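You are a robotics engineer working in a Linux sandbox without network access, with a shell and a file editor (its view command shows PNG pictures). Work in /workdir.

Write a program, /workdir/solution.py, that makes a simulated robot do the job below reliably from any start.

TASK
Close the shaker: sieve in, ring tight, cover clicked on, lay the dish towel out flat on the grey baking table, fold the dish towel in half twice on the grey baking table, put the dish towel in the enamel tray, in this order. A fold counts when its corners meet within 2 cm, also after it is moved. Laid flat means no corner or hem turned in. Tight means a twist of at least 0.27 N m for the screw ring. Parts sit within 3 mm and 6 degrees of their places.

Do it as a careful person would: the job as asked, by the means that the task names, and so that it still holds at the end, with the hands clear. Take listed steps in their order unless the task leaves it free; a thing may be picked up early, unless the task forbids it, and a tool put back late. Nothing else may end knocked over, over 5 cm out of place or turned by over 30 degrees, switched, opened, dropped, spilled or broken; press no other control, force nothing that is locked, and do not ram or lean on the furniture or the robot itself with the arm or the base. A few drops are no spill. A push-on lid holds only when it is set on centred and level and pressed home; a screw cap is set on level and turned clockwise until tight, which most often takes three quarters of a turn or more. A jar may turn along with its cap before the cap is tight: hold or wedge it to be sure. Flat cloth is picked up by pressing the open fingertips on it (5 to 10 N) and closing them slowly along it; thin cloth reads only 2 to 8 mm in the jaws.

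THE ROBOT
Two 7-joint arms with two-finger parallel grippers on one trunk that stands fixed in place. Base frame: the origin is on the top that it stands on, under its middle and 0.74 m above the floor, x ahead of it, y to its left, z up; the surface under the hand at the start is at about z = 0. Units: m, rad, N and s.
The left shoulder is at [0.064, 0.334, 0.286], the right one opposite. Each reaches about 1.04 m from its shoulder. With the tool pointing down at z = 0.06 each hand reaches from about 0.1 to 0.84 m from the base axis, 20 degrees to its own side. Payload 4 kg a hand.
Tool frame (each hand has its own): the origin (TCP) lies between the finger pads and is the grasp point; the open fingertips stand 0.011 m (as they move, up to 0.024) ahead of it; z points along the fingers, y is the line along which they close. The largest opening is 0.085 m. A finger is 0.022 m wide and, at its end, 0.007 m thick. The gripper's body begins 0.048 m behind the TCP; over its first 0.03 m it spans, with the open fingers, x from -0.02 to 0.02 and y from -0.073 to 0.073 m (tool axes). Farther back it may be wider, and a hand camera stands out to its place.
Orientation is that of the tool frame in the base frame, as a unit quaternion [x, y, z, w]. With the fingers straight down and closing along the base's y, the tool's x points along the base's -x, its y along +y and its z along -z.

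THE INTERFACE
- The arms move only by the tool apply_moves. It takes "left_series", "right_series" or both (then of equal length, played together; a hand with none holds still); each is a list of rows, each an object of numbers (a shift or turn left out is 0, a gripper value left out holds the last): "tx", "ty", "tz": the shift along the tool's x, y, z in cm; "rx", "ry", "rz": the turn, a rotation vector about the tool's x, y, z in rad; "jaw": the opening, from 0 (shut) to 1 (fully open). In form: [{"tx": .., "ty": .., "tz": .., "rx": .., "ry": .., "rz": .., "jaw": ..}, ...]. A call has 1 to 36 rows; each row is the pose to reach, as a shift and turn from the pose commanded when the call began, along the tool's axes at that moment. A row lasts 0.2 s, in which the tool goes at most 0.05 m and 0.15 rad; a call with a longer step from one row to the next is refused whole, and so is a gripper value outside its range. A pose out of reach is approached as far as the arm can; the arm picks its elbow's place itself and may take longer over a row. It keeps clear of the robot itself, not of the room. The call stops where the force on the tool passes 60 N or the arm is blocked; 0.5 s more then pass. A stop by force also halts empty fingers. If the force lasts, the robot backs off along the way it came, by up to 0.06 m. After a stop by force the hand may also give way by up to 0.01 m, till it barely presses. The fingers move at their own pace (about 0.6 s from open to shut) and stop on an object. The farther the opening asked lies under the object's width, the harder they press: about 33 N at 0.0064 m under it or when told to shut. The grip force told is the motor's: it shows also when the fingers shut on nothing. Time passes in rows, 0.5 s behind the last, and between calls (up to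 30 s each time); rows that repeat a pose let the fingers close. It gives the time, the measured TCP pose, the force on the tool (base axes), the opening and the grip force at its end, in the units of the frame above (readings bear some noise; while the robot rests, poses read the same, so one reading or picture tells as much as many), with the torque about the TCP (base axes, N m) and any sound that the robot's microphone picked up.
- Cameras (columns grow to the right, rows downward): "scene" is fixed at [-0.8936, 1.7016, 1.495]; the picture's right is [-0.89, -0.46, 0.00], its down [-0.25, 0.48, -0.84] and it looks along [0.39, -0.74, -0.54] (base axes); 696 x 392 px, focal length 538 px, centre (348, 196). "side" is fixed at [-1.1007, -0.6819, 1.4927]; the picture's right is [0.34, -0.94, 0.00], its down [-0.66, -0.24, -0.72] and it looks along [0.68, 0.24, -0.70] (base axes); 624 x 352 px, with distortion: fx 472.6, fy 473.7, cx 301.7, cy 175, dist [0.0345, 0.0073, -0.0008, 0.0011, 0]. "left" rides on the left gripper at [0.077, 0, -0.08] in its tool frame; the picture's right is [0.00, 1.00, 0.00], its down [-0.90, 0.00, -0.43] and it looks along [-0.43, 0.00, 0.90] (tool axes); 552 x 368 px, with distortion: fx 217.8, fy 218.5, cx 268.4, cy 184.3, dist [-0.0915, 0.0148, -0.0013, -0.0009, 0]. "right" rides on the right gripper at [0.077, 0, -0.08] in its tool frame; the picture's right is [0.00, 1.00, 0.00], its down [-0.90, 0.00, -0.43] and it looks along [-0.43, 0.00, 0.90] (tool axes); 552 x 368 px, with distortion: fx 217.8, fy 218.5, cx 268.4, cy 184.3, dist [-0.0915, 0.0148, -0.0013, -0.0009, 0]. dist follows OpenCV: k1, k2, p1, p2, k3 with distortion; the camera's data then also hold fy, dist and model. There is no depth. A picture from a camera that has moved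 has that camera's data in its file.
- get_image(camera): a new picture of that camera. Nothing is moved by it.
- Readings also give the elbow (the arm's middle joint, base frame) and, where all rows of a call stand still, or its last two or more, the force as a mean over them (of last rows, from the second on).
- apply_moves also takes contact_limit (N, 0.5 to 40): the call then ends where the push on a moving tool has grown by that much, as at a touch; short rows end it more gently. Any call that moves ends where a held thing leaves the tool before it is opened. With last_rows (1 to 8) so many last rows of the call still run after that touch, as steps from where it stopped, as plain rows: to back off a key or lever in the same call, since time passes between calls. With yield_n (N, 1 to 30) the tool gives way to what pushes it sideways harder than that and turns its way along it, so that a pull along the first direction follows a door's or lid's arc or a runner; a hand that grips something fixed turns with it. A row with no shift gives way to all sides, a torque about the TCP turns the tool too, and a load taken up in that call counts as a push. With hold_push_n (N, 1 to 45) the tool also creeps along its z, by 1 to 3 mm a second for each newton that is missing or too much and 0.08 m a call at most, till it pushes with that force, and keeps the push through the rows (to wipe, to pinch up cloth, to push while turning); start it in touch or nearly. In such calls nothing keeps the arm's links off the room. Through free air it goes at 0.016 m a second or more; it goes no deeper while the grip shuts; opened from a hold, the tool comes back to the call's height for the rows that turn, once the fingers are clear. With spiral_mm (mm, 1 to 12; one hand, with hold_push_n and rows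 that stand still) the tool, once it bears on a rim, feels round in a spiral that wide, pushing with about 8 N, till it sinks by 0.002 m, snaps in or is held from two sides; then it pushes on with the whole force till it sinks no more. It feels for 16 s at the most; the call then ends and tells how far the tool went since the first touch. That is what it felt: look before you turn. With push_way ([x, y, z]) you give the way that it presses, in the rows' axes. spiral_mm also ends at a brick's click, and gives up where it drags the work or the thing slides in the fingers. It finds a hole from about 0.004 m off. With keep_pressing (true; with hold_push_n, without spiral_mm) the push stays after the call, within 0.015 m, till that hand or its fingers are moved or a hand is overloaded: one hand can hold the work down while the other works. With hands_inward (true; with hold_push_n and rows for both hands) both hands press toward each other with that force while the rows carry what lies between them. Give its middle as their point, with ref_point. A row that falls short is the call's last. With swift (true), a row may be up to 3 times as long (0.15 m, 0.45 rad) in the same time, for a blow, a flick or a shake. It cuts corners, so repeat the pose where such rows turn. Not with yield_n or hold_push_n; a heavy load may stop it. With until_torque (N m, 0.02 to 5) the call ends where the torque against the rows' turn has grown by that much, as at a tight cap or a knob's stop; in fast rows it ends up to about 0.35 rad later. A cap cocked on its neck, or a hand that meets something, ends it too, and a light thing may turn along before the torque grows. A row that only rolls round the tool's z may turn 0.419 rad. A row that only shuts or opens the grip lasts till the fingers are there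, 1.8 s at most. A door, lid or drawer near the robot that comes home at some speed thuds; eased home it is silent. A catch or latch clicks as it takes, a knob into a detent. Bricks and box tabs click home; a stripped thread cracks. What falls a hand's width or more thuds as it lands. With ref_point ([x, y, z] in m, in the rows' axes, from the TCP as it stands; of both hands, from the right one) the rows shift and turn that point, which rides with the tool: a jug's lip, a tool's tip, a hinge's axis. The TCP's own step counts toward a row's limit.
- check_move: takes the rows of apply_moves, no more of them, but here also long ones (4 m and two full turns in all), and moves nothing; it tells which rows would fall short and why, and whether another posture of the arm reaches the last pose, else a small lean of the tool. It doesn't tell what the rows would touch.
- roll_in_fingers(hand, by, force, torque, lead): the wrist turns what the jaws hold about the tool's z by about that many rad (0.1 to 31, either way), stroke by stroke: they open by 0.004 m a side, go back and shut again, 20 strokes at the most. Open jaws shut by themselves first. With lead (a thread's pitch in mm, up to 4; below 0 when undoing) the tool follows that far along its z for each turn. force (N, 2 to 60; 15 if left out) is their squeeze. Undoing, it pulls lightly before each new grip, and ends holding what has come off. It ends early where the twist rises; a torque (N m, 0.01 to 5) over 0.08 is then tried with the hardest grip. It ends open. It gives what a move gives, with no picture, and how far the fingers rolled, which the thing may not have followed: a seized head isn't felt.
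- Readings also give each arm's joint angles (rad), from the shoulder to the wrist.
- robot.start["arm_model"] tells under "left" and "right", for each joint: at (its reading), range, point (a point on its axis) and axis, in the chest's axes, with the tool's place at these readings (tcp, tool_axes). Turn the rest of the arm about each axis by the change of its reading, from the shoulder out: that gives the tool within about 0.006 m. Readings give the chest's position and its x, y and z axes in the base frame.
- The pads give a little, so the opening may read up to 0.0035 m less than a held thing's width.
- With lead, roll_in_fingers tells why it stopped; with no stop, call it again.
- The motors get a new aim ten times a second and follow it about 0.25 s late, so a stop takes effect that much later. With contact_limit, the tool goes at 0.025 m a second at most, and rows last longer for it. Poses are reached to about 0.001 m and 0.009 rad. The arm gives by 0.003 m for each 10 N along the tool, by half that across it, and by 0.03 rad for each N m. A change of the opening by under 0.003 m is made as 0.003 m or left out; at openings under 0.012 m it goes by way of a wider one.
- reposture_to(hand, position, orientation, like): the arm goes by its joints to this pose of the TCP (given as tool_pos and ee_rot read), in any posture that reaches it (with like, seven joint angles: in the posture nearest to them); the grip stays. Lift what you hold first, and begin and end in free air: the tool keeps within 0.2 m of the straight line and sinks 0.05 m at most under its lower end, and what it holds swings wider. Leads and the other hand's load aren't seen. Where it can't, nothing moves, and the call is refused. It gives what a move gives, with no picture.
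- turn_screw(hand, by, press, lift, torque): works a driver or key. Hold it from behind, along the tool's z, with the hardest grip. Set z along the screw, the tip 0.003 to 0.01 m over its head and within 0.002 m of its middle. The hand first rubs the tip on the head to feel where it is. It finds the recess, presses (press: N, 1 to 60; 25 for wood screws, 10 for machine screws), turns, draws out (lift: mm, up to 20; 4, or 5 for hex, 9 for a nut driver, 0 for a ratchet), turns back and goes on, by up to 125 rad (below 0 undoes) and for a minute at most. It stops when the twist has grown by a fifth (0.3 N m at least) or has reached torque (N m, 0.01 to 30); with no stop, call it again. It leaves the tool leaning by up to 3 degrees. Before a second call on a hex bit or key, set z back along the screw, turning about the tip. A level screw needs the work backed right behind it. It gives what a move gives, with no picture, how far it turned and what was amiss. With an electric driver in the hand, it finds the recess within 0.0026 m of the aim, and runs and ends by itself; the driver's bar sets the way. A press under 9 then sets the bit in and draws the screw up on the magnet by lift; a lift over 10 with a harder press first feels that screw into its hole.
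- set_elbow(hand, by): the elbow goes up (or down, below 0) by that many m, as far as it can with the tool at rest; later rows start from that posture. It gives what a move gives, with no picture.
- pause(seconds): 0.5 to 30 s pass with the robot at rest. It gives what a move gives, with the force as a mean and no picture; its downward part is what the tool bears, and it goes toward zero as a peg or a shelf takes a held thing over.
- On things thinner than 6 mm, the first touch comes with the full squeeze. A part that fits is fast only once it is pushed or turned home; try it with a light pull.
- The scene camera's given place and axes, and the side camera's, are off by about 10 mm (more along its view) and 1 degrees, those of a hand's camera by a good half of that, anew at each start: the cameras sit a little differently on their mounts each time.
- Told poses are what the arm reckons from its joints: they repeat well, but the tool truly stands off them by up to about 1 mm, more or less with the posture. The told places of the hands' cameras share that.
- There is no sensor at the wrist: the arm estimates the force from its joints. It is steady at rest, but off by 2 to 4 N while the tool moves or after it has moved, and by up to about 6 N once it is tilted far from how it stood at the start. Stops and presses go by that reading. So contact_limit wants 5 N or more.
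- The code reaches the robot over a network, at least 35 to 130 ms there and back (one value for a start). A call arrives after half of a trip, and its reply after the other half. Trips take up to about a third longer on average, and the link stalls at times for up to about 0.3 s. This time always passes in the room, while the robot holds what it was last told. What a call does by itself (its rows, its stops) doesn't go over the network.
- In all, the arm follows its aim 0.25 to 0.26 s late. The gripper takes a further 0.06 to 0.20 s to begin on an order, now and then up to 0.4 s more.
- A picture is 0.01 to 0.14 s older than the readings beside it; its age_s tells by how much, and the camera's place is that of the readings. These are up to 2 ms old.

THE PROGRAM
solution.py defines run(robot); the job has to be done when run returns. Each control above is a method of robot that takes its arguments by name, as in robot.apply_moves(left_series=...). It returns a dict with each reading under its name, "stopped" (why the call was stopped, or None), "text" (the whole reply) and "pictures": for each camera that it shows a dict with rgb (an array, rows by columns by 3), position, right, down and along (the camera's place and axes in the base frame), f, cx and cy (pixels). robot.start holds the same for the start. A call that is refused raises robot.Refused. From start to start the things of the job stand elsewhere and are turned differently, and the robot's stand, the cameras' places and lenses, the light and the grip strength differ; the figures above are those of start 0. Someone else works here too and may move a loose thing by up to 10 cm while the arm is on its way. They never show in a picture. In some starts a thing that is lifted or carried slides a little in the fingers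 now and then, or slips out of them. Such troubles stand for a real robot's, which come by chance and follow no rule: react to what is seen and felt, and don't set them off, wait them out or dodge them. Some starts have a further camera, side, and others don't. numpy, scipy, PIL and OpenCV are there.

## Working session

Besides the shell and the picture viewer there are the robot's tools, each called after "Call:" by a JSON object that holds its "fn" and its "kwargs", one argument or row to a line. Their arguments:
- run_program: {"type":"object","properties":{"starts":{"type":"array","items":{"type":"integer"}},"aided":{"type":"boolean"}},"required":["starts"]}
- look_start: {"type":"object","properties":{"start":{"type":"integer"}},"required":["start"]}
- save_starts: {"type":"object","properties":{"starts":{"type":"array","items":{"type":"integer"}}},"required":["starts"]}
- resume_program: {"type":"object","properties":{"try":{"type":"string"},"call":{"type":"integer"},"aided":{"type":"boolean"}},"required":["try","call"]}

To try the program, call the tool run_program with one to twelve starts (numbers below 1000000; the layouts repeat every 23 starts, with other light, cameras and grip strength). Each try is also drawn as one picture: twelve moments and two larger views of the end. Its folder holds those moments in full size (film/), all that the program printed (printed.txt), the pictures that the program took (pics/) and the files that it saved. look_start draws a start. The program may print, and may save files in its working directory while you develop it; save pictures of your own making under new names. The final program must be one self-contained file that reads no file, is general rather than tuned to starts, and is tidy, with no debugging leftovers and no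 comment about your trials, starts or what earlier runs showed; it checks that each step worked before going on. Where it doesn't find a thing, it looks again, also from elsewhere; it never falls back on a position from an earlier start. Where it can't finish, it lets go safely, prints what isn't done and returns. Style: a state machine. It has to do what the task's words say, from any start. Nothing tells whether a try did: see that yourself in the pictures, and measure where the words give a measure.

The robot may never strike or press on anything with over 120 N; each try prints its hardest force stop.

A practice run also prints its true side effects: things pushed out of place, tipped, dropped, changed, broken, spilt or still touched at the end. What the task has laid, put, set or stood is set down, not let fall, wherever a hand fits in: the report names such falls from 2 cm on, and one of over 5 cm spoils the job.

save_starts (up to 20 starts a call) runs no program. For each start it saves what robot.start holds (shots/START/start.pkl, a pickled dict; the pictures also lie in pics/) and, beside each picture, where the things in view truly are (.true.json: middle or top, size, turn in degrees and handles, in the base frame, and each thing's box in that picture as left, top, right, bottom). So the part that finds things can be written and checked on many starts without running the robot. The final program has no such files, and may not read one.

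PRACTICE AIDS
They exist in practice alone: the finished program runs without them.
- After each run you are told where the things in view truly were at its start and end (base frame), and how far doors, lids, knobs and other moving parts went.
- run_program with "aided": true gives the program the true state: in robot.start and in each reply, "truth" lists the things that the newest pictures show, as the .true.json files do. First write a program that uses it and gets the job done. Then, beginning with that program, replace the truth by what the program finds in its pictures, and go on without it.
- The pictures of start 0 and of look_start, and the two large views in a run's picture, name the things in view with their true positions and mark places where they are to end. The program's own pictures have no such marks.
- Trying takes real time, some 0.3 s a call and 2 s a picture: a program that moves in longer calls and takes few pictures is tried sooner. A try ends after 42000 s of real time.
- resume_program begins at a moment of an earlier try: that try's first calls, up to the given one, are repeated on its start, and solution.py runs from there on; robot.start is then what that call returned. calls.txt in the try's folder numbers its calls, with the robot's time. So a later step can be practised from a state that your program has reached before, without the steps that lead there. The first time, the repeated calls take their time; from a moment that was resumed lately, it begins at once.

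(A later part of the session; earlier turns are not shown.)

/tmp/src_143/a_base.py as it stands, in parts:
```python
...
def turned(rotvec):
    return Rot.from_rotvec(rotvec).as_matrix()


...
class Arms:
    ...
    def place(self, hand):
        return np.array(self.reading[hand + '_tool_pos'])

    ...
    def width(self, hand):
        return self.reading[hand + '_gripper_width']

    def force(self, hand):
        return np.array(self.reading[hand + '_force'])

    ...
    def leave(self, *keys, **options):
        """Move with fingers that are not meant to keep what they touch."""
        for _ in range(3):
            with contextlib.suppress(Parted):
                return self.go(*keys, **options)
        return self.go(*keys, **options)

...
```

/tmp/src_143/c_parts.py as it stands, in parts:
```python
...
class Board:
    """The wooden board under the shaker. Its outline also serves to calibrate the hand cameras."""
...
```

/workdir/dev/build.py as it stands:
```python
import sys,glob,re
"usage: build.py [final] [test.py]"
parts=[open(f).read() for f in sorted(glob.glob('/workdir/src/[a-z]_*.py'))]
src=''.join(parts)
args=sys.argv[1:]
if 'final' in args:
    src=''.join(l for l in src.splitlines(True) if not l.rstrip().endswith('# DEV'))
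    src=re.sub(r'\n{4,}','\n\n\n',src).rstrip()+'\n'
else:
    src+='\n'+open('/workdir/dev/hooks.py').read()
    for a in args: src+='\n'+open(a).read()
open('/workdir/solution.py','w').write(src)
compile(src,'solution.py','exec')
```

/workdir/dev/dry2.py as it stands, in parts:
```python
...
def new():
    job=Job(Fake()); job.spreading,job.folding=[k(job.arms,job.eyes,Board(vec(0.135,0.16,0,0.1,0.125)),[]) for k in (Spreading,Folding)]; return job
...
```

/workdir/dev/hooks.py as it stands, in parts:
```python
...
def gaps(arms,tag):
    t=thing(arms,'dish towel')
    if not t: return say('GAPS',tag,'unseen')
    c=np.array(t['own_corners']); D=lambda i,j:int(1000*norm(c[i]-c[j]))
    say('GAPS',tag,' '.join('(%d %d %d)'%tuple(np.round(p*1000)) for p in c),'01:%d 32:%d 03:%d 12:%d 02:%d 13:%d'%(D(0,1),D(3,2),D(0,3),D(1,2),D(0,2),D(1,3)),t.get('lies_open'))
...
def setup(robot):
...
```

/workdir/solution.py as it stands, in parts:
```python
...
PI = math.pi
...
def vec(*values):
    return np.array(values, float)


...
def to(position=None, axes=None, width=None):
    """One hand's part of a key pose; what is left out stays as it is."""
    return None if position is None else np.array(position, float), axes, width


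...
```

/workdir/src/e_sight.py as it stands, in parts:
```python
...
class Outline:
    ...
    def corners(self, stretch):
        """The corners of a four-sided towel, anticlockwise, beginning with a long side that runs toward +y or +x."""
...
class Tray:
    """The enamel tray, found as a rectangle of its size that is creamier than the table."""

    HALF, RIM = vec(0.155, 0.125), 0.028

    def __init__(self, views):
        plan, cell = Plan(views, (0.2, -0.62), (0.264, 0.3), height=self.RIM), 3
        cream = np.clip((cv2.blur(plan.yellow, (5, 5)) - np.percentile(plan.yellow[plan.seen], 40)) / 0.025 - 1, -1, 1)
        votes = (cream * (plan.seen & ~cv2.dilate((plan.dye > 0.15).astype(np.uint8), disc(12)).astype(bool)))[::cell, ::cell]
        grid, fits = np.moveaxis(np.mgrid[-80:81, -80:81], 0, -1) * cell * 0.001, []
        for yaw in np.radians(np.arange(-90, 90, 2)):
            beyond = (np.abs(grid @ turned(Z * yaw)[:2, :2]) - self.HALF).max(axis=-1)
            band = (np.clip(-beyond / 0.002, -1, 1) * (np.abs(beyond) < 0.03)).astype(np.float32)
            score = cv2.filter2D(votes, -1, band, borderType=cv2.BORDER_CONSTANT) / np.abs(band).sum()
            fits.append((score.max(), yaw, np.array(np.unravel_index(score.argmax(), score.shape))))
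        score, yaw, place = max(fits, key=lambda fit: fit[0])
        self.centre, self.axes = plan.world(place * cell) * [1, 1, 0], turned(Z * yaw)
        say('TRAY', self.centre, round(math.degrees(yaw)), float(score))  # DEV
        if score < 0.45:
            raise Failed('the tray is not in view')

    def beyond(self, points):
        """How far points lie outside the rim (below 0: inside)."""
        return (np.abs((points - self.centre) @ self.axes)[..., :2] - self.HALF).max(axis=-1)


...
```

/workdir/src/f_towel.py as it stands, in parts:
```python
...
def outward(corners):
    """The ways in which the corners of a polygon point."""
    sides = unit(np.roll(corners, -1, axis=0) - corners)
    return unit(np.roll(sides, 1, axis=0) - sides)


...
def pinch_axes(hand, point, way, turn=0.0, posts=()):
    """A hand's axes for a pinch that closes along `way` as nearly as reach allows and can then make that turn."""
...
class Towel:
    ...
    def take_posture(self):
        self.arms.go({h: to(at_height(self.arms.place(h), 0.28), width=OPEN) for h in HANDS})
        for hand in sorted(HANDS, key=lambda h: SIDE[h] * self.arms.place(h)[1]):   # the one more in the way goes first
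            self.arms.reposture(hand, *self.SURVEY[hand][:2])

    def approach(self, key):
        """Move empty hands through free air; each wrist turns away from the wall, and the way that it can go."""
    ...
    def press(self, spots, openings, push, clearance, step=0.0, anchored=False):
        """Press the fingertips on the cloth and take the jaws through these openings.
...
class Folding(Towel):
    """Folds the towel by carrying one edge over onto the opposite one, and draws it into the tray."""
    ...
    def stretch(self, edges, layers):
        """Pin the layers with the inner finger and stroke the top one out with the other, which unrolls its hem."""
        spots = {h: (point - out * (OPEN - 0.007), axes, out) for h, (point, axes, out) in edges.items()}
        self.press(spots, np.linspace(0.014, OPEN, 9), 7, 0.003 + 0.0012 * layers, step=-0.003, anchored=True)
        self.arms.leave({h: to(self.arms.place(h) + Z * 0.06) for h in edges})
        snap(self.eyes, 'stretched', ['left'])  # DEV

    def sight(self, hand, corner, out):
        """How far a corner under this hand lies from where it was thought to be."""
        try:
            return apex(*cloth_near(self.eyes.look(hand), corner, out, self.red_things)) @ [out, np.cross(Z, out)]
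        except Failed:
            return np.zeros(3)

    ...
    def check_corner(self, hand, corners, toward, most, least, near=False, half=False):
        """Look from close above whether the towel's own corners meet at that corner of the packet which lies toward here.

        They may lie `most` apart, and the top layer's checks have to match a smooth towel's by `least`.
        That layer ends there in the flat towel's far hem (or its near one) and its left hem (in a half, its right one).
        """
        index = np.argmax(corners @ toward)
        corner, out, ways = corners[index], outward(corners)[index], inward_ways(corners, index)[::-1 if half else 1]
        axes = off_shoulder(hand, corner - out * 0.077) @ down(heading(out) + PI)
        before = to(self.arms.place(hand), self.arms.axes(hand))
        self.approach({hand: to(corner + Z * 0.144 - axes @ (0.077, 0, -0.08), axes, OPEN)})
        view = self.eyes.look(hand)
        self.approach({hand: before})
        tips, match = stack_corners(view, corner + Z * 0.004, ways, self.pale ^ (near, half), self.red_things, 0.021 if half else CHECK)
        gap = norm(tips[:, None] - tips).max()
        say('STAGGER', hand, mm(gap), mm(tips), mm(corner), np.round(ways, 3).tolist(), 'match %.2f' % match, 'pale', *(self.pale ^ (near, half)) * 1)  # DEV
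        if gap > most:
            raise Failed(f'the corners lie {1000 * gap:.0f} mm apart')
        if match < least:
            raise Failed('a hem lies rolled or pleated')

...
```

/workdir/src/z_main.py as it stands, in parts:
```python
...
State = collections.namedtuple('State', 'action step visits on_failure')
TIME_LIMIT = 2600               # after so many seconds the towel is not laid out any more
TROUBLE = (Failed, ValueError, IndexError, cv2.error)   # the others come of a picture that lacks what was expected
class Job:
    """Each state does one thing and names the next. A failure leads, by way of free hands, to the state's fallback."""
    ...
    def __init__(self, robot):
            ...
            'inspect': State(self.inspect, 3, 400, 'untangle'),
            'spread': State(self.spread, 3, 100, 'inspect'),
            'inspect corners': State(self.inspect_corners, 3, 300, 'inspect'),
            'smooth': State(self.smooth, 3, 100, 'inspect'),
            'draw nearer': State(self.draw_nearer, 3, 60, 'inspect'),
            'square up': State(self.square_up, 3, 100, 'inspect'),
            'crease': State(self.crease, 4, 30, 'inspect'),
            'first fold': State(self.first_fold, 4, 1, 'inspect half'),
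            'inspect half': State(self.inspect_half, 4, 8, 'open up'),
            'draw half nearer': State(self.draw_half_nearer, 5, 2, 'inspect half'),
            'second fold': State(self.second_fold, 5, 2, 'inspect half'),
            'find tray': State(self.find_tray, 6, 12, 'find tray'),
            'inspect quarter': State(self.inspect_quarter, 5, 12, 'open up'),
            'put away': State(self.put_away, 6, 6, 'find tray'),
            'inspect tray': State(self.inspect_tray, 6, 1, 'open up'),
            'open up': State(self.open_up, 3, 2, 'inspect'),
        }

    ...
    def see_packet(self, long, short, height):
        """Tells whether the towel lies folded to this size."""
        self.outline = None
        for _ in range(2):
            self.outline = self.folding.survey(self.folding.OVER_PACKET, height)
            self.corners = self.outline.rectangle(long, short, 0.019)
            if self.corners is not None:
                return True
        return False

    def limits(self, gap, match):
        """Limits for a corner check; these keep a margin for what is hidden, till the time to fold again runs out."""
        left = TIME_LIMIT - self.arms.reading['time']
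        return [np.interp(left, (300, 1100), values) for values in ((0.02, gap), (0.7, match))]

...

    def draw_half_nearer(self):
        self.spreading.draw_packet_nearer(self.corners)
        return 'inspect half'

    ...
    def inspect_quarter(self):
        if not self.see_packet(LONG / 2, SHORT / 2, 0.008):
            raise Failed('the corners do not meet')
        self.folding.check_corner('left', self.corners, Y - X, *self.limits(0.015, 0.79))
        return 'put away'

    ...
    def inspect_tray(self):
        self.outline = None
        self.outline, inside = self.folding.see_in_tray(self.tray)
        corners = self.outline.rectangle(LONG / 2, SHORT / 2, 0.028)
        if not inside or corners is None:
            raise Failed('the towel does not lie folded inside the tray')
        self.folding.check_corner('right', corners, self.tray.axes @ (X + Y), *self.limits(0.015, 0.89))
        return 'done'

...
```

View /workdir/v/chk.png

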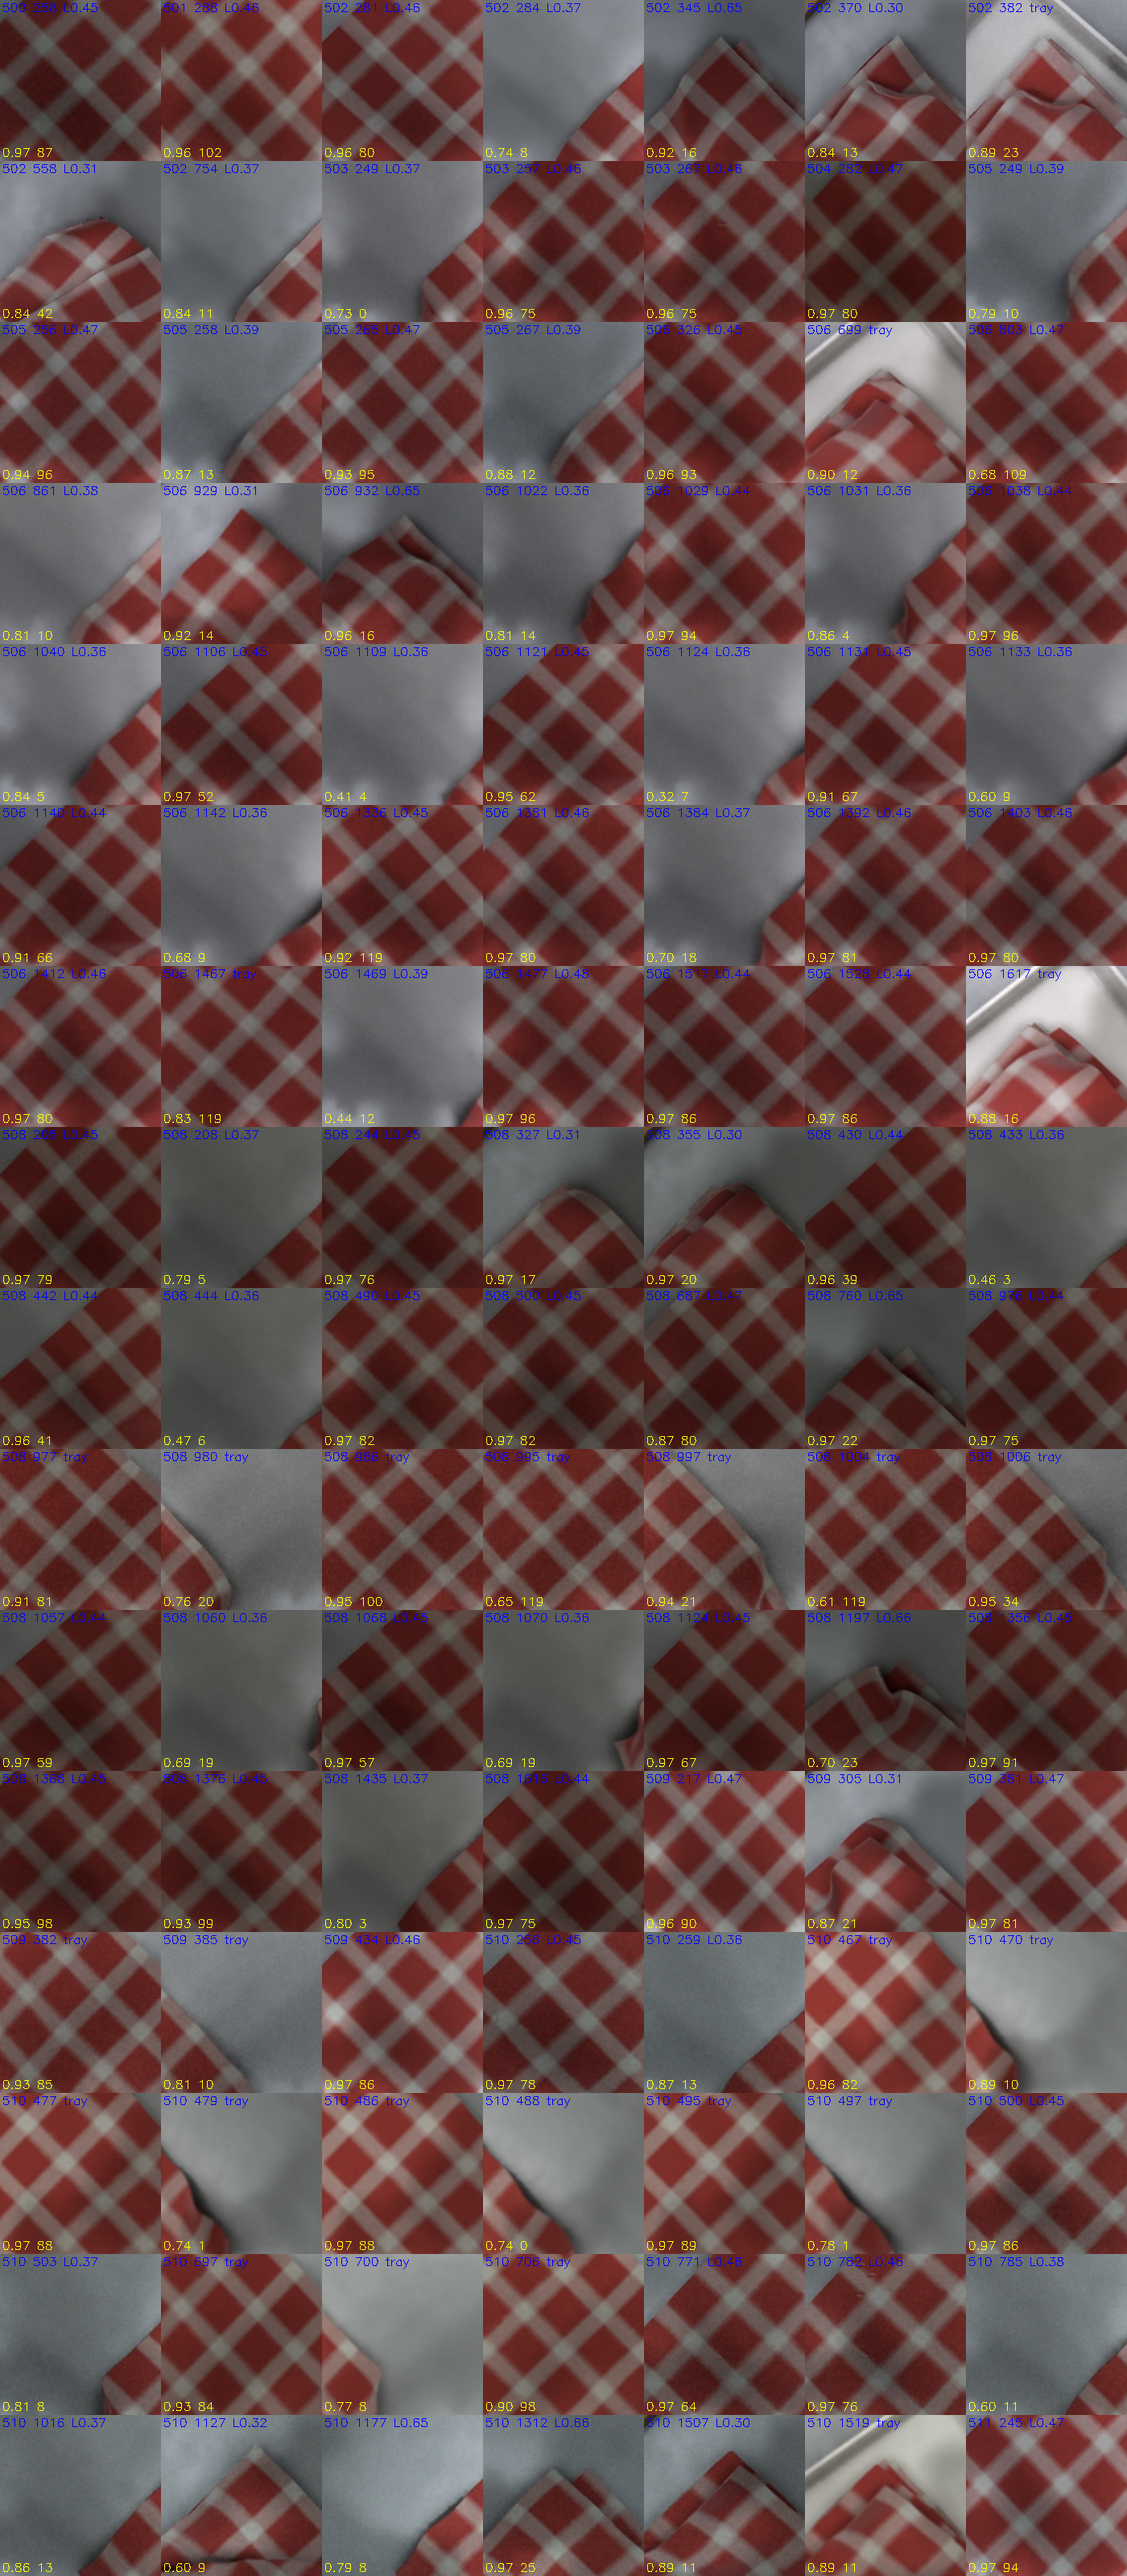

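```bash
cd /workdir; rm -rf /tmp/src_147; cp -r src /tmp/src_147; python3 - <<'EOF'
def sub(f,a,b):
    s=open(f).read(); assert s.count(a)==1,(f,a,s.count(a)); open(f,'w').write(s.replace(a,b))
sub('src/f_towel.py','''    def sight(self, hand, corner, out):
''','''    def iron(self, hand, corners, toward, layers):
        """Stroke out the packet's corner that lies toward here and press its tip, which flattens curled upper layers."""
        index = np.argmax(corners @ toward)
        corner, out = corners[index], outward(corners)[index]
        axes = pinch_axes(hand, corner - out * 0.05, out, 0, self.arms.posts)
        spot = {hand: (corner - out * 0.011, axes, axes[:, 1] * np.sign(axes[:, 1] @ out))}
        with contextlib.suppress(Failed):       # the check that follows decides
            self.stretch(spot, layers)
            self.press(spot, (0, 0, 0), 7, 0.003 + 0.0012 * layers)
        self.arms.leave({hand: to(self.arms.place(hand) + Z * 0.06)})

    def sight(self, hand, corner, out):
''')
sub('src/f_towel.py','''        before = to(self.arms.place(hand), self.arms.axes(hand))
''','')
sub('src/f_towel.py','''        self.approach({hand: before})
''','''        self.approach({hand: self.OVER_PACKET[hand] if hand == 'left' else self.OVER_TRAY[0]})
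''')
sub('src/e_sight.py',"HALF, RIM = vec(0.155, 0.125), 0.028","HALF, FLOOR, RIM = vec(0.155, 0.125), 0.004, 0.028")
sub('src/z_main.py',"""State(self.inspect_half, 4, 8, 'open up'),
""","""State(self.inspect_half, 4, 9, 'iron half'),
            'iron half': State(self.iron_half, 4, 9, 'open up'),
""")
sub('src/z_main.py','''folded to this size."""
        self.outline = None
''','''folded to this size."""
        self.outline = self.corners = None
''')
sub('src/z_main.py','''    def draw_half_nearer(self):
''','''    def iron_half(self):
        if self.corners is None or self.visits['iron half'] > 1:
            return 'open up'
        for toward in (Y - X, Y + X):
            self.folding.iron('left', self.corners, toward, 2)
        return 'inspect half'

    def draw_half_nearer(self):
''')
sub('src/z_main.py','''        self.folding.check_corner('left', self.corners, Y - X, *self.limits(0.015, 0.79))
''','''        self.folding.iron('left', self.corners, Y - X, 4)
        self.folding.check_corner('left', self.corners, Y - X, *self.limits(0.015, 0.79))
''')
sub('src/z_main.py','''        self.folding.check_corner('right', corners, self.tray.axes @ (X + Y), *self.limits(0.015, 0.89))
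''','''        toward = self.tray.axes @ (X + Y)
        self.folding.iron('right', corners + Z * Tray.FLOOR, toward, 4)
        self.folding.check_corner('right', corners, toward, *self.limits(0.015, 0.89))
''')
EOF
cat > dev/ti.py <<'EOF'
def run(robot):
    job=Job(robot); arms=job.arms
    f=Folding(arms,job.eyes,Board(vec(0.135,0.16,0,0.122,0.1)),[]); arms.posts.append((vec(0.195,0.125,0.114),0.0305))
    call=arms.call
    def traced(control,**k):
        try: r=call(control,**k)
        except Failed as e: print('REFUSED',e); raise
        if 'hold_push_n' in k or r.get('stopped') or 'reach' in r['text']:
            h='left' if 'left_series' in k else 'right'
            print(h,'push' if 'hold_push_n' in k else 'move',mm(arms.place(h)),'w',mm(arms.width(h)),'F',arms.force(h).round(1),'z',arms.axes(h)[:,2].round(2),'y',arms.axes(h)[:,1].round(2),r['stopped'],'reach' in r['text'])
        return r
    arms.call=traced
    def box(tip,yaw,a,b):
        R=turned(Z*yaw); return np.array([tip,tip-R[:,0]*a,tip-R[:,0]*a-R[:,1]*b,tip-R[:,1]*b])
    f.take_posture()
    f.iron('left',box(vec(0.3,0.21,0),PI/2,0.245,0.17),Y-X,4); f.approach(f.OVER_PACKET)
    f.iron('left',box(vec(0.655,0.21,0),0,0.337,0.245),Y+X,2); f.approach({'left':f.OVER_PACKET['left'],'right':f.OVER_TRAY[0]})
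    f.iron('right',box(vec(0.25,-0.5,0.004),-0.23,0.245,0.17),X+Y,4); f.approach({'right':f.OVER_TRAY[0]})
    print('t',arms.reading['time'])
EOF
python3 dev/build.py final; python3 dev/lint.py; cd /tmp/dry; python3 /workdir/dev/dry4.py 145_start420 145_start431 2>&1 | grep -v "inspect corners" | cut -c1-150
cat > /workdir/dev/dry5.py <<'EOF'
exec(open('/workdir/dev/dry2.py').read().split("random.choice=lambda")[0])
def box(tip,yaw,a,b):
    R=turned(Z*yaw); return np.array([tip,tip-R[:,0]*a,tip-R[:,0]*a-R[:,1]*b,tip-R[:,1]*b])
for h,tip,yaw,tw in [('left',(x,y,0),PI/2,Y-X) for x,y in((.28,.19),(.285,.23),(.32,.23),(.3,.17),(.27,.21))]+[('left',(x,.21,0),0,X+Y) for x in (.62,.664)]+[('right',(x,y,.004),a,X+Y) for x,y,a in((.25,-.465,-.17),(.225,-.582,0),(.326,-.5,0),(.24,-.54,.43),(.306,-.595,0),(.257,-.485,0),(.28,-.46,-.38))]:
    job=new(); job.arms.posts.append((vec(0.195,0.125,0.114),0.0305)); f=job.folding; c=box(vec(*tip),yaw,.245,.17); out=outward(c)[0]
    if h=='right': f.approach({'right':f.OVER_TRAY[0]})
    n=[]; press=f.press
    def p(*a,**k): press(*a,**k); n.append(mm(f.tip(h)))
    mm=lambda v:np.round(v*1000).astype(int).tolist(); f.press=p
    f.iron(h,c,tw,4); A=job.arms.axes(h); print(h,tip,'presses',n,'off %.2f pitch %.2f'%(np.cross(A[:,1],out)[2],A[2,0]))
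job=new(); job.corners=box(vec(.65,.21,0),0,.337,.245); job.visits['iron half']=1; print(job.iron_half()); job.visits['iron half']=2; print(job.iron_half())
EOF
python3 /workdir/dev/dry5.py; cd /workdir; python3 dev/build.py dev/ti.py
```

```text
unused: []
145_start420 crease -> inspect | was inspect
145_start420 draw nearer -> inspect | was inspect
145_start420 inspect half -> second fold | was second fold
     open up -> inspect
145_start420 second fold -> find tray | was find tray
145_start420 find tray -> inspect quarter | was inspect quarter
145_start420 inspect quarter -> put away | was put away
     open up -> inspect
145_start420 put away -> Failed: the right fingers did not get the right layers (1.2 mm) | was inspect tray
145_start420 inspect tray -> done | was end
     open up -> inspect
145_start431 draw nearer -> inspect | was inspect
145_start431 crease -> inspect | was inspect
145_start431 inspect half -> second fold | was second fold
     open up -> inspect
145_start431 second fold -> find tray | was find tray
145_start431 find tray -> inspect quarter | was inspect quarter
145_start431 inspect quarter -> put away | was put away
     open up -> inspect
145_start431 put away -> inspect tray | was inspect tray
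145_start431 inspect tray -> Failed: the corners lie 20 mm apart | was inspect tray the corners lie 20 mm apart
     open up -> inspect
left (0.28, 0.19, 0) presses [[318, 152, -5], [288, 182, 8]] off 0.00 pitch 0.00
left (0.285, 0.23, 0) presses [[323, 192, -5], [293, 222, 8]] off 0.00 pitch 0.00
left (0.32, 0.23, 0) presses [[358, 192, -5], [328, 222, 8]] off 0.00 pitch 0.00
left (0.3, 0.17, 0) presses [[338, 132, -5], [308, 162, 8]] off 0.00 pitch 0.00
left (0.27, 0.21, 0) presses [[308, 172, -5], [278, 202, 8]] off 0.00 pitch 0.00
left (0.62, 0.21, 0) presses [[582, 172, -5], [612, 202, 8]] off -0.00 pitch 0.00
left (0.664, 0.21, 0) presses [[628, 170, -5]] off -0.05 pitch 0.07
right (0.25, -0.465, 0.004) presses [[202, -490, 1], [238, -467, 14]] off 0.00 pitch -0.17
right (0.225, -0.582, 0.004) presses [[187, -620, -1], [217, -590, 12]] off -0.00 pitch 0.00
right (0.326, -0.5, 0.004) presses [[288, -538, -1], [318, -508, 12]] off -0.00 pitch 0.00
right (0.24, -0.54, 0.004) presses [[221, -590, -1], [236, -550, 12]] off -0.00 pitch 0.00
right (0.306, -0.595, 0.004) presses [[268, -633, -1], [298, -603, 12]] off -0.00 pitch 0.00
right (0.257, -0.485, 0.004) presses [[214, -518, 0], [245, -489, 13]] off -0.00 pitch -0.10
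right (0.28, -0.46, 0.004) presses [[228, -474, 1], [268, -459, 14]] off 0.00 pitch -0.17
inspect half
open up
```

Call:
{"fn": "resume_program", "kwargs": {
  "try": "147_start506",
  "call": 1
}}

```text
start 506: the program ran to its end; ended at 66 s after 31 calls; force stops 0; side effects: none; picture: runs/148_start506/film.png
truly, at the start (base frame, m): sieve top middle [0.218, 0.227, 0.022], turned -108.0 degrees; screw ring middle [0.04, 0.197, 0.02], turned 28.0 degrees; dust cover middle [0.08, 0.115, 0.019], turned -90.0 degrees; dish towel middle [0.241, -0.214, 0.027], its own corners [[0.339, -0.291, 0.001], [0.203, -0.223, 0.001], [0.115, -0.237, 0.003], [0.339, -0.244, 0.043]], 16% lying open; grey baking table top [0.33, -0.23, 0.0], turned 90.0 degrees; towel tray top [0.156, -0.574, 0.004], turned -103.0 degrees; enamel tray middle [0.156, -0.574, 0.014], turned -103.0 degrees
truly, at the end (base frame, m): sieve top middle [0.218, 0.227, 0.022], turned -108.0 degrees; screw ring middle [0.04, 0.197, 0.02], turned 28.0 degrees; dust cover middle [0.08, 0.115, 0.019], turned -90.0 degrees; dish towel middle [0.241, -0.214, 0.027], its own corners [[0.339, -0.291, 0.001], [0.203, -0.223, 0.001], [0.115, -0.237, 0.003], [0.339, -0.244, 0.043]], 16% lying open; grey baking table top [0.33, -0.23, 0.0], turned 90.0 degrees; towel tray top [0.156, -0.574, 0.004], turned -103.0 degrees; enamel tray middle [0.156, -0.574, 0.014], turned -103.0 degrees; shaker can middle [0.195, 0.125, 0.055], turned -90.0 degrees
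truly, parts that move: pink mailer left inner wall turns from 90 (shut) to 0 (open) degrees: 0 at the start, 0 to 0 on the way, 0 at the end; pink mailer left outer wall turns from 90 (shut) to 0 (open) degrees: 0 at the start, 0 to 0 on the way, 0 at the end; pink mailer right inner wall turns from 90 (shut) to 0 (open) degrees: 0 at the start, 0 to 0 on the way, 0 at the end; pink mailer right front ear turns from 90 (shut) to 0 (open) degrees: -0 at the start, -0 to -0 on the way, -0 at the end; pink mailer right outer wall turns from 90 (shut) to 0 (open) degrees: -0 at the start, -0 to -0 on the way, -0 at the end
left push [340, 171, 12] w 85 F [ 2.3 -0.7  4.3] z [-0.01  0.01 -1.  ] y [ 0.7  -0.71 -0.02] None False
left push [308, 203, 24] w 0 F [1.1 1.4 8.5] z [ 0.  0. -1.] y [ 0.71 -0.71  0.  ] None False
left push [617, 170, 12] w 86 F [-3.2  1.1  5. ] z [ 0.04  0.01 -1.  ] y [-0.71 -0.7  -0.03] None False
right push [202, -524, 17] w 85 F [-2.3 -0.7  3.7] z [-0.02  0.1  -0.99] y [-0.85 -0.52 -0.03] None False
right push [239, -503, 30] w 0 F [-1.1  1.   1.2] z [-0.05  0.09 -0.99] y [-0.85 -0.53 -0.  ] None False
t 66.3
```

```bash
cd /workdir; python3 dev/build.py final
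```

```text
(no output)
```

```bash
cd /workdir; sed -i 's/^TIME_LIMIT = 2600 /TIME_LIMIT = 6000 /' src/z_main.py; cat > dev/tj.py <<'EOF'
class Cut(BaseException): pass
def snap(*a,**k): pass
def run(robot):
    job=setup(robot); arms=job.arms
    say('BEGIN'); began=os.stat('log.txt').st_mtime
    call,check=arms.call,job.folding.check_corner
    def timed(control,**k):
        open('tick','w').write('x')
        if os.stat('tick').st_mtime-began>1380 or arms.reading['time']>600: raise Cut
        return call(control,**k)
    def checked(hand,corners,toward,most,least,**k):
        strict=k.get('half') and not job.visits['iron half']
        try: check(hand,corners,toward,*((most,least) if strict else (0.04,0.3)),**k)
        finally: gaps(arms,'checked')
    arms.call,job.folding.check_corner=timed,checked
    try: job.run('turn to towel')
    except Cut: print('cut')
EOF
cat dev/t143.py; grep -n "def say" -A6 src/*.py dev/hooks.py | head -12; python3 dev/build.py dev/tj.py
```

```text
def run(robot):
    job=setup(robot); job.until=560; job.folding.lax=1
    def again():
        job.inspect_tray(); say('STATE done'); return 'take out'
    job.states['inspect tray']=job.states['inspect tray']._replace(action=again)
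    job.run('turn to towel')
src/a_base.py:26:def say(*a):  # DEV
src/a_base.py-27-    if not _log: _log.append(open('log.txt', 'a', buffering=1))  # DEV
src/a_base.py-28-    print(*[np.round(x * 1.0, 4).tolist() if isinstance(x, (np.ndarray, float)) else x for x in a], file=_log[0])  # DEV
src/a_base.py-29-
src/a_base.py-30-
src/a_base.py-31-class Failed(Exception):
src/a_base.py-32-    """A step did not work out; the state machine decides what follows."""
```

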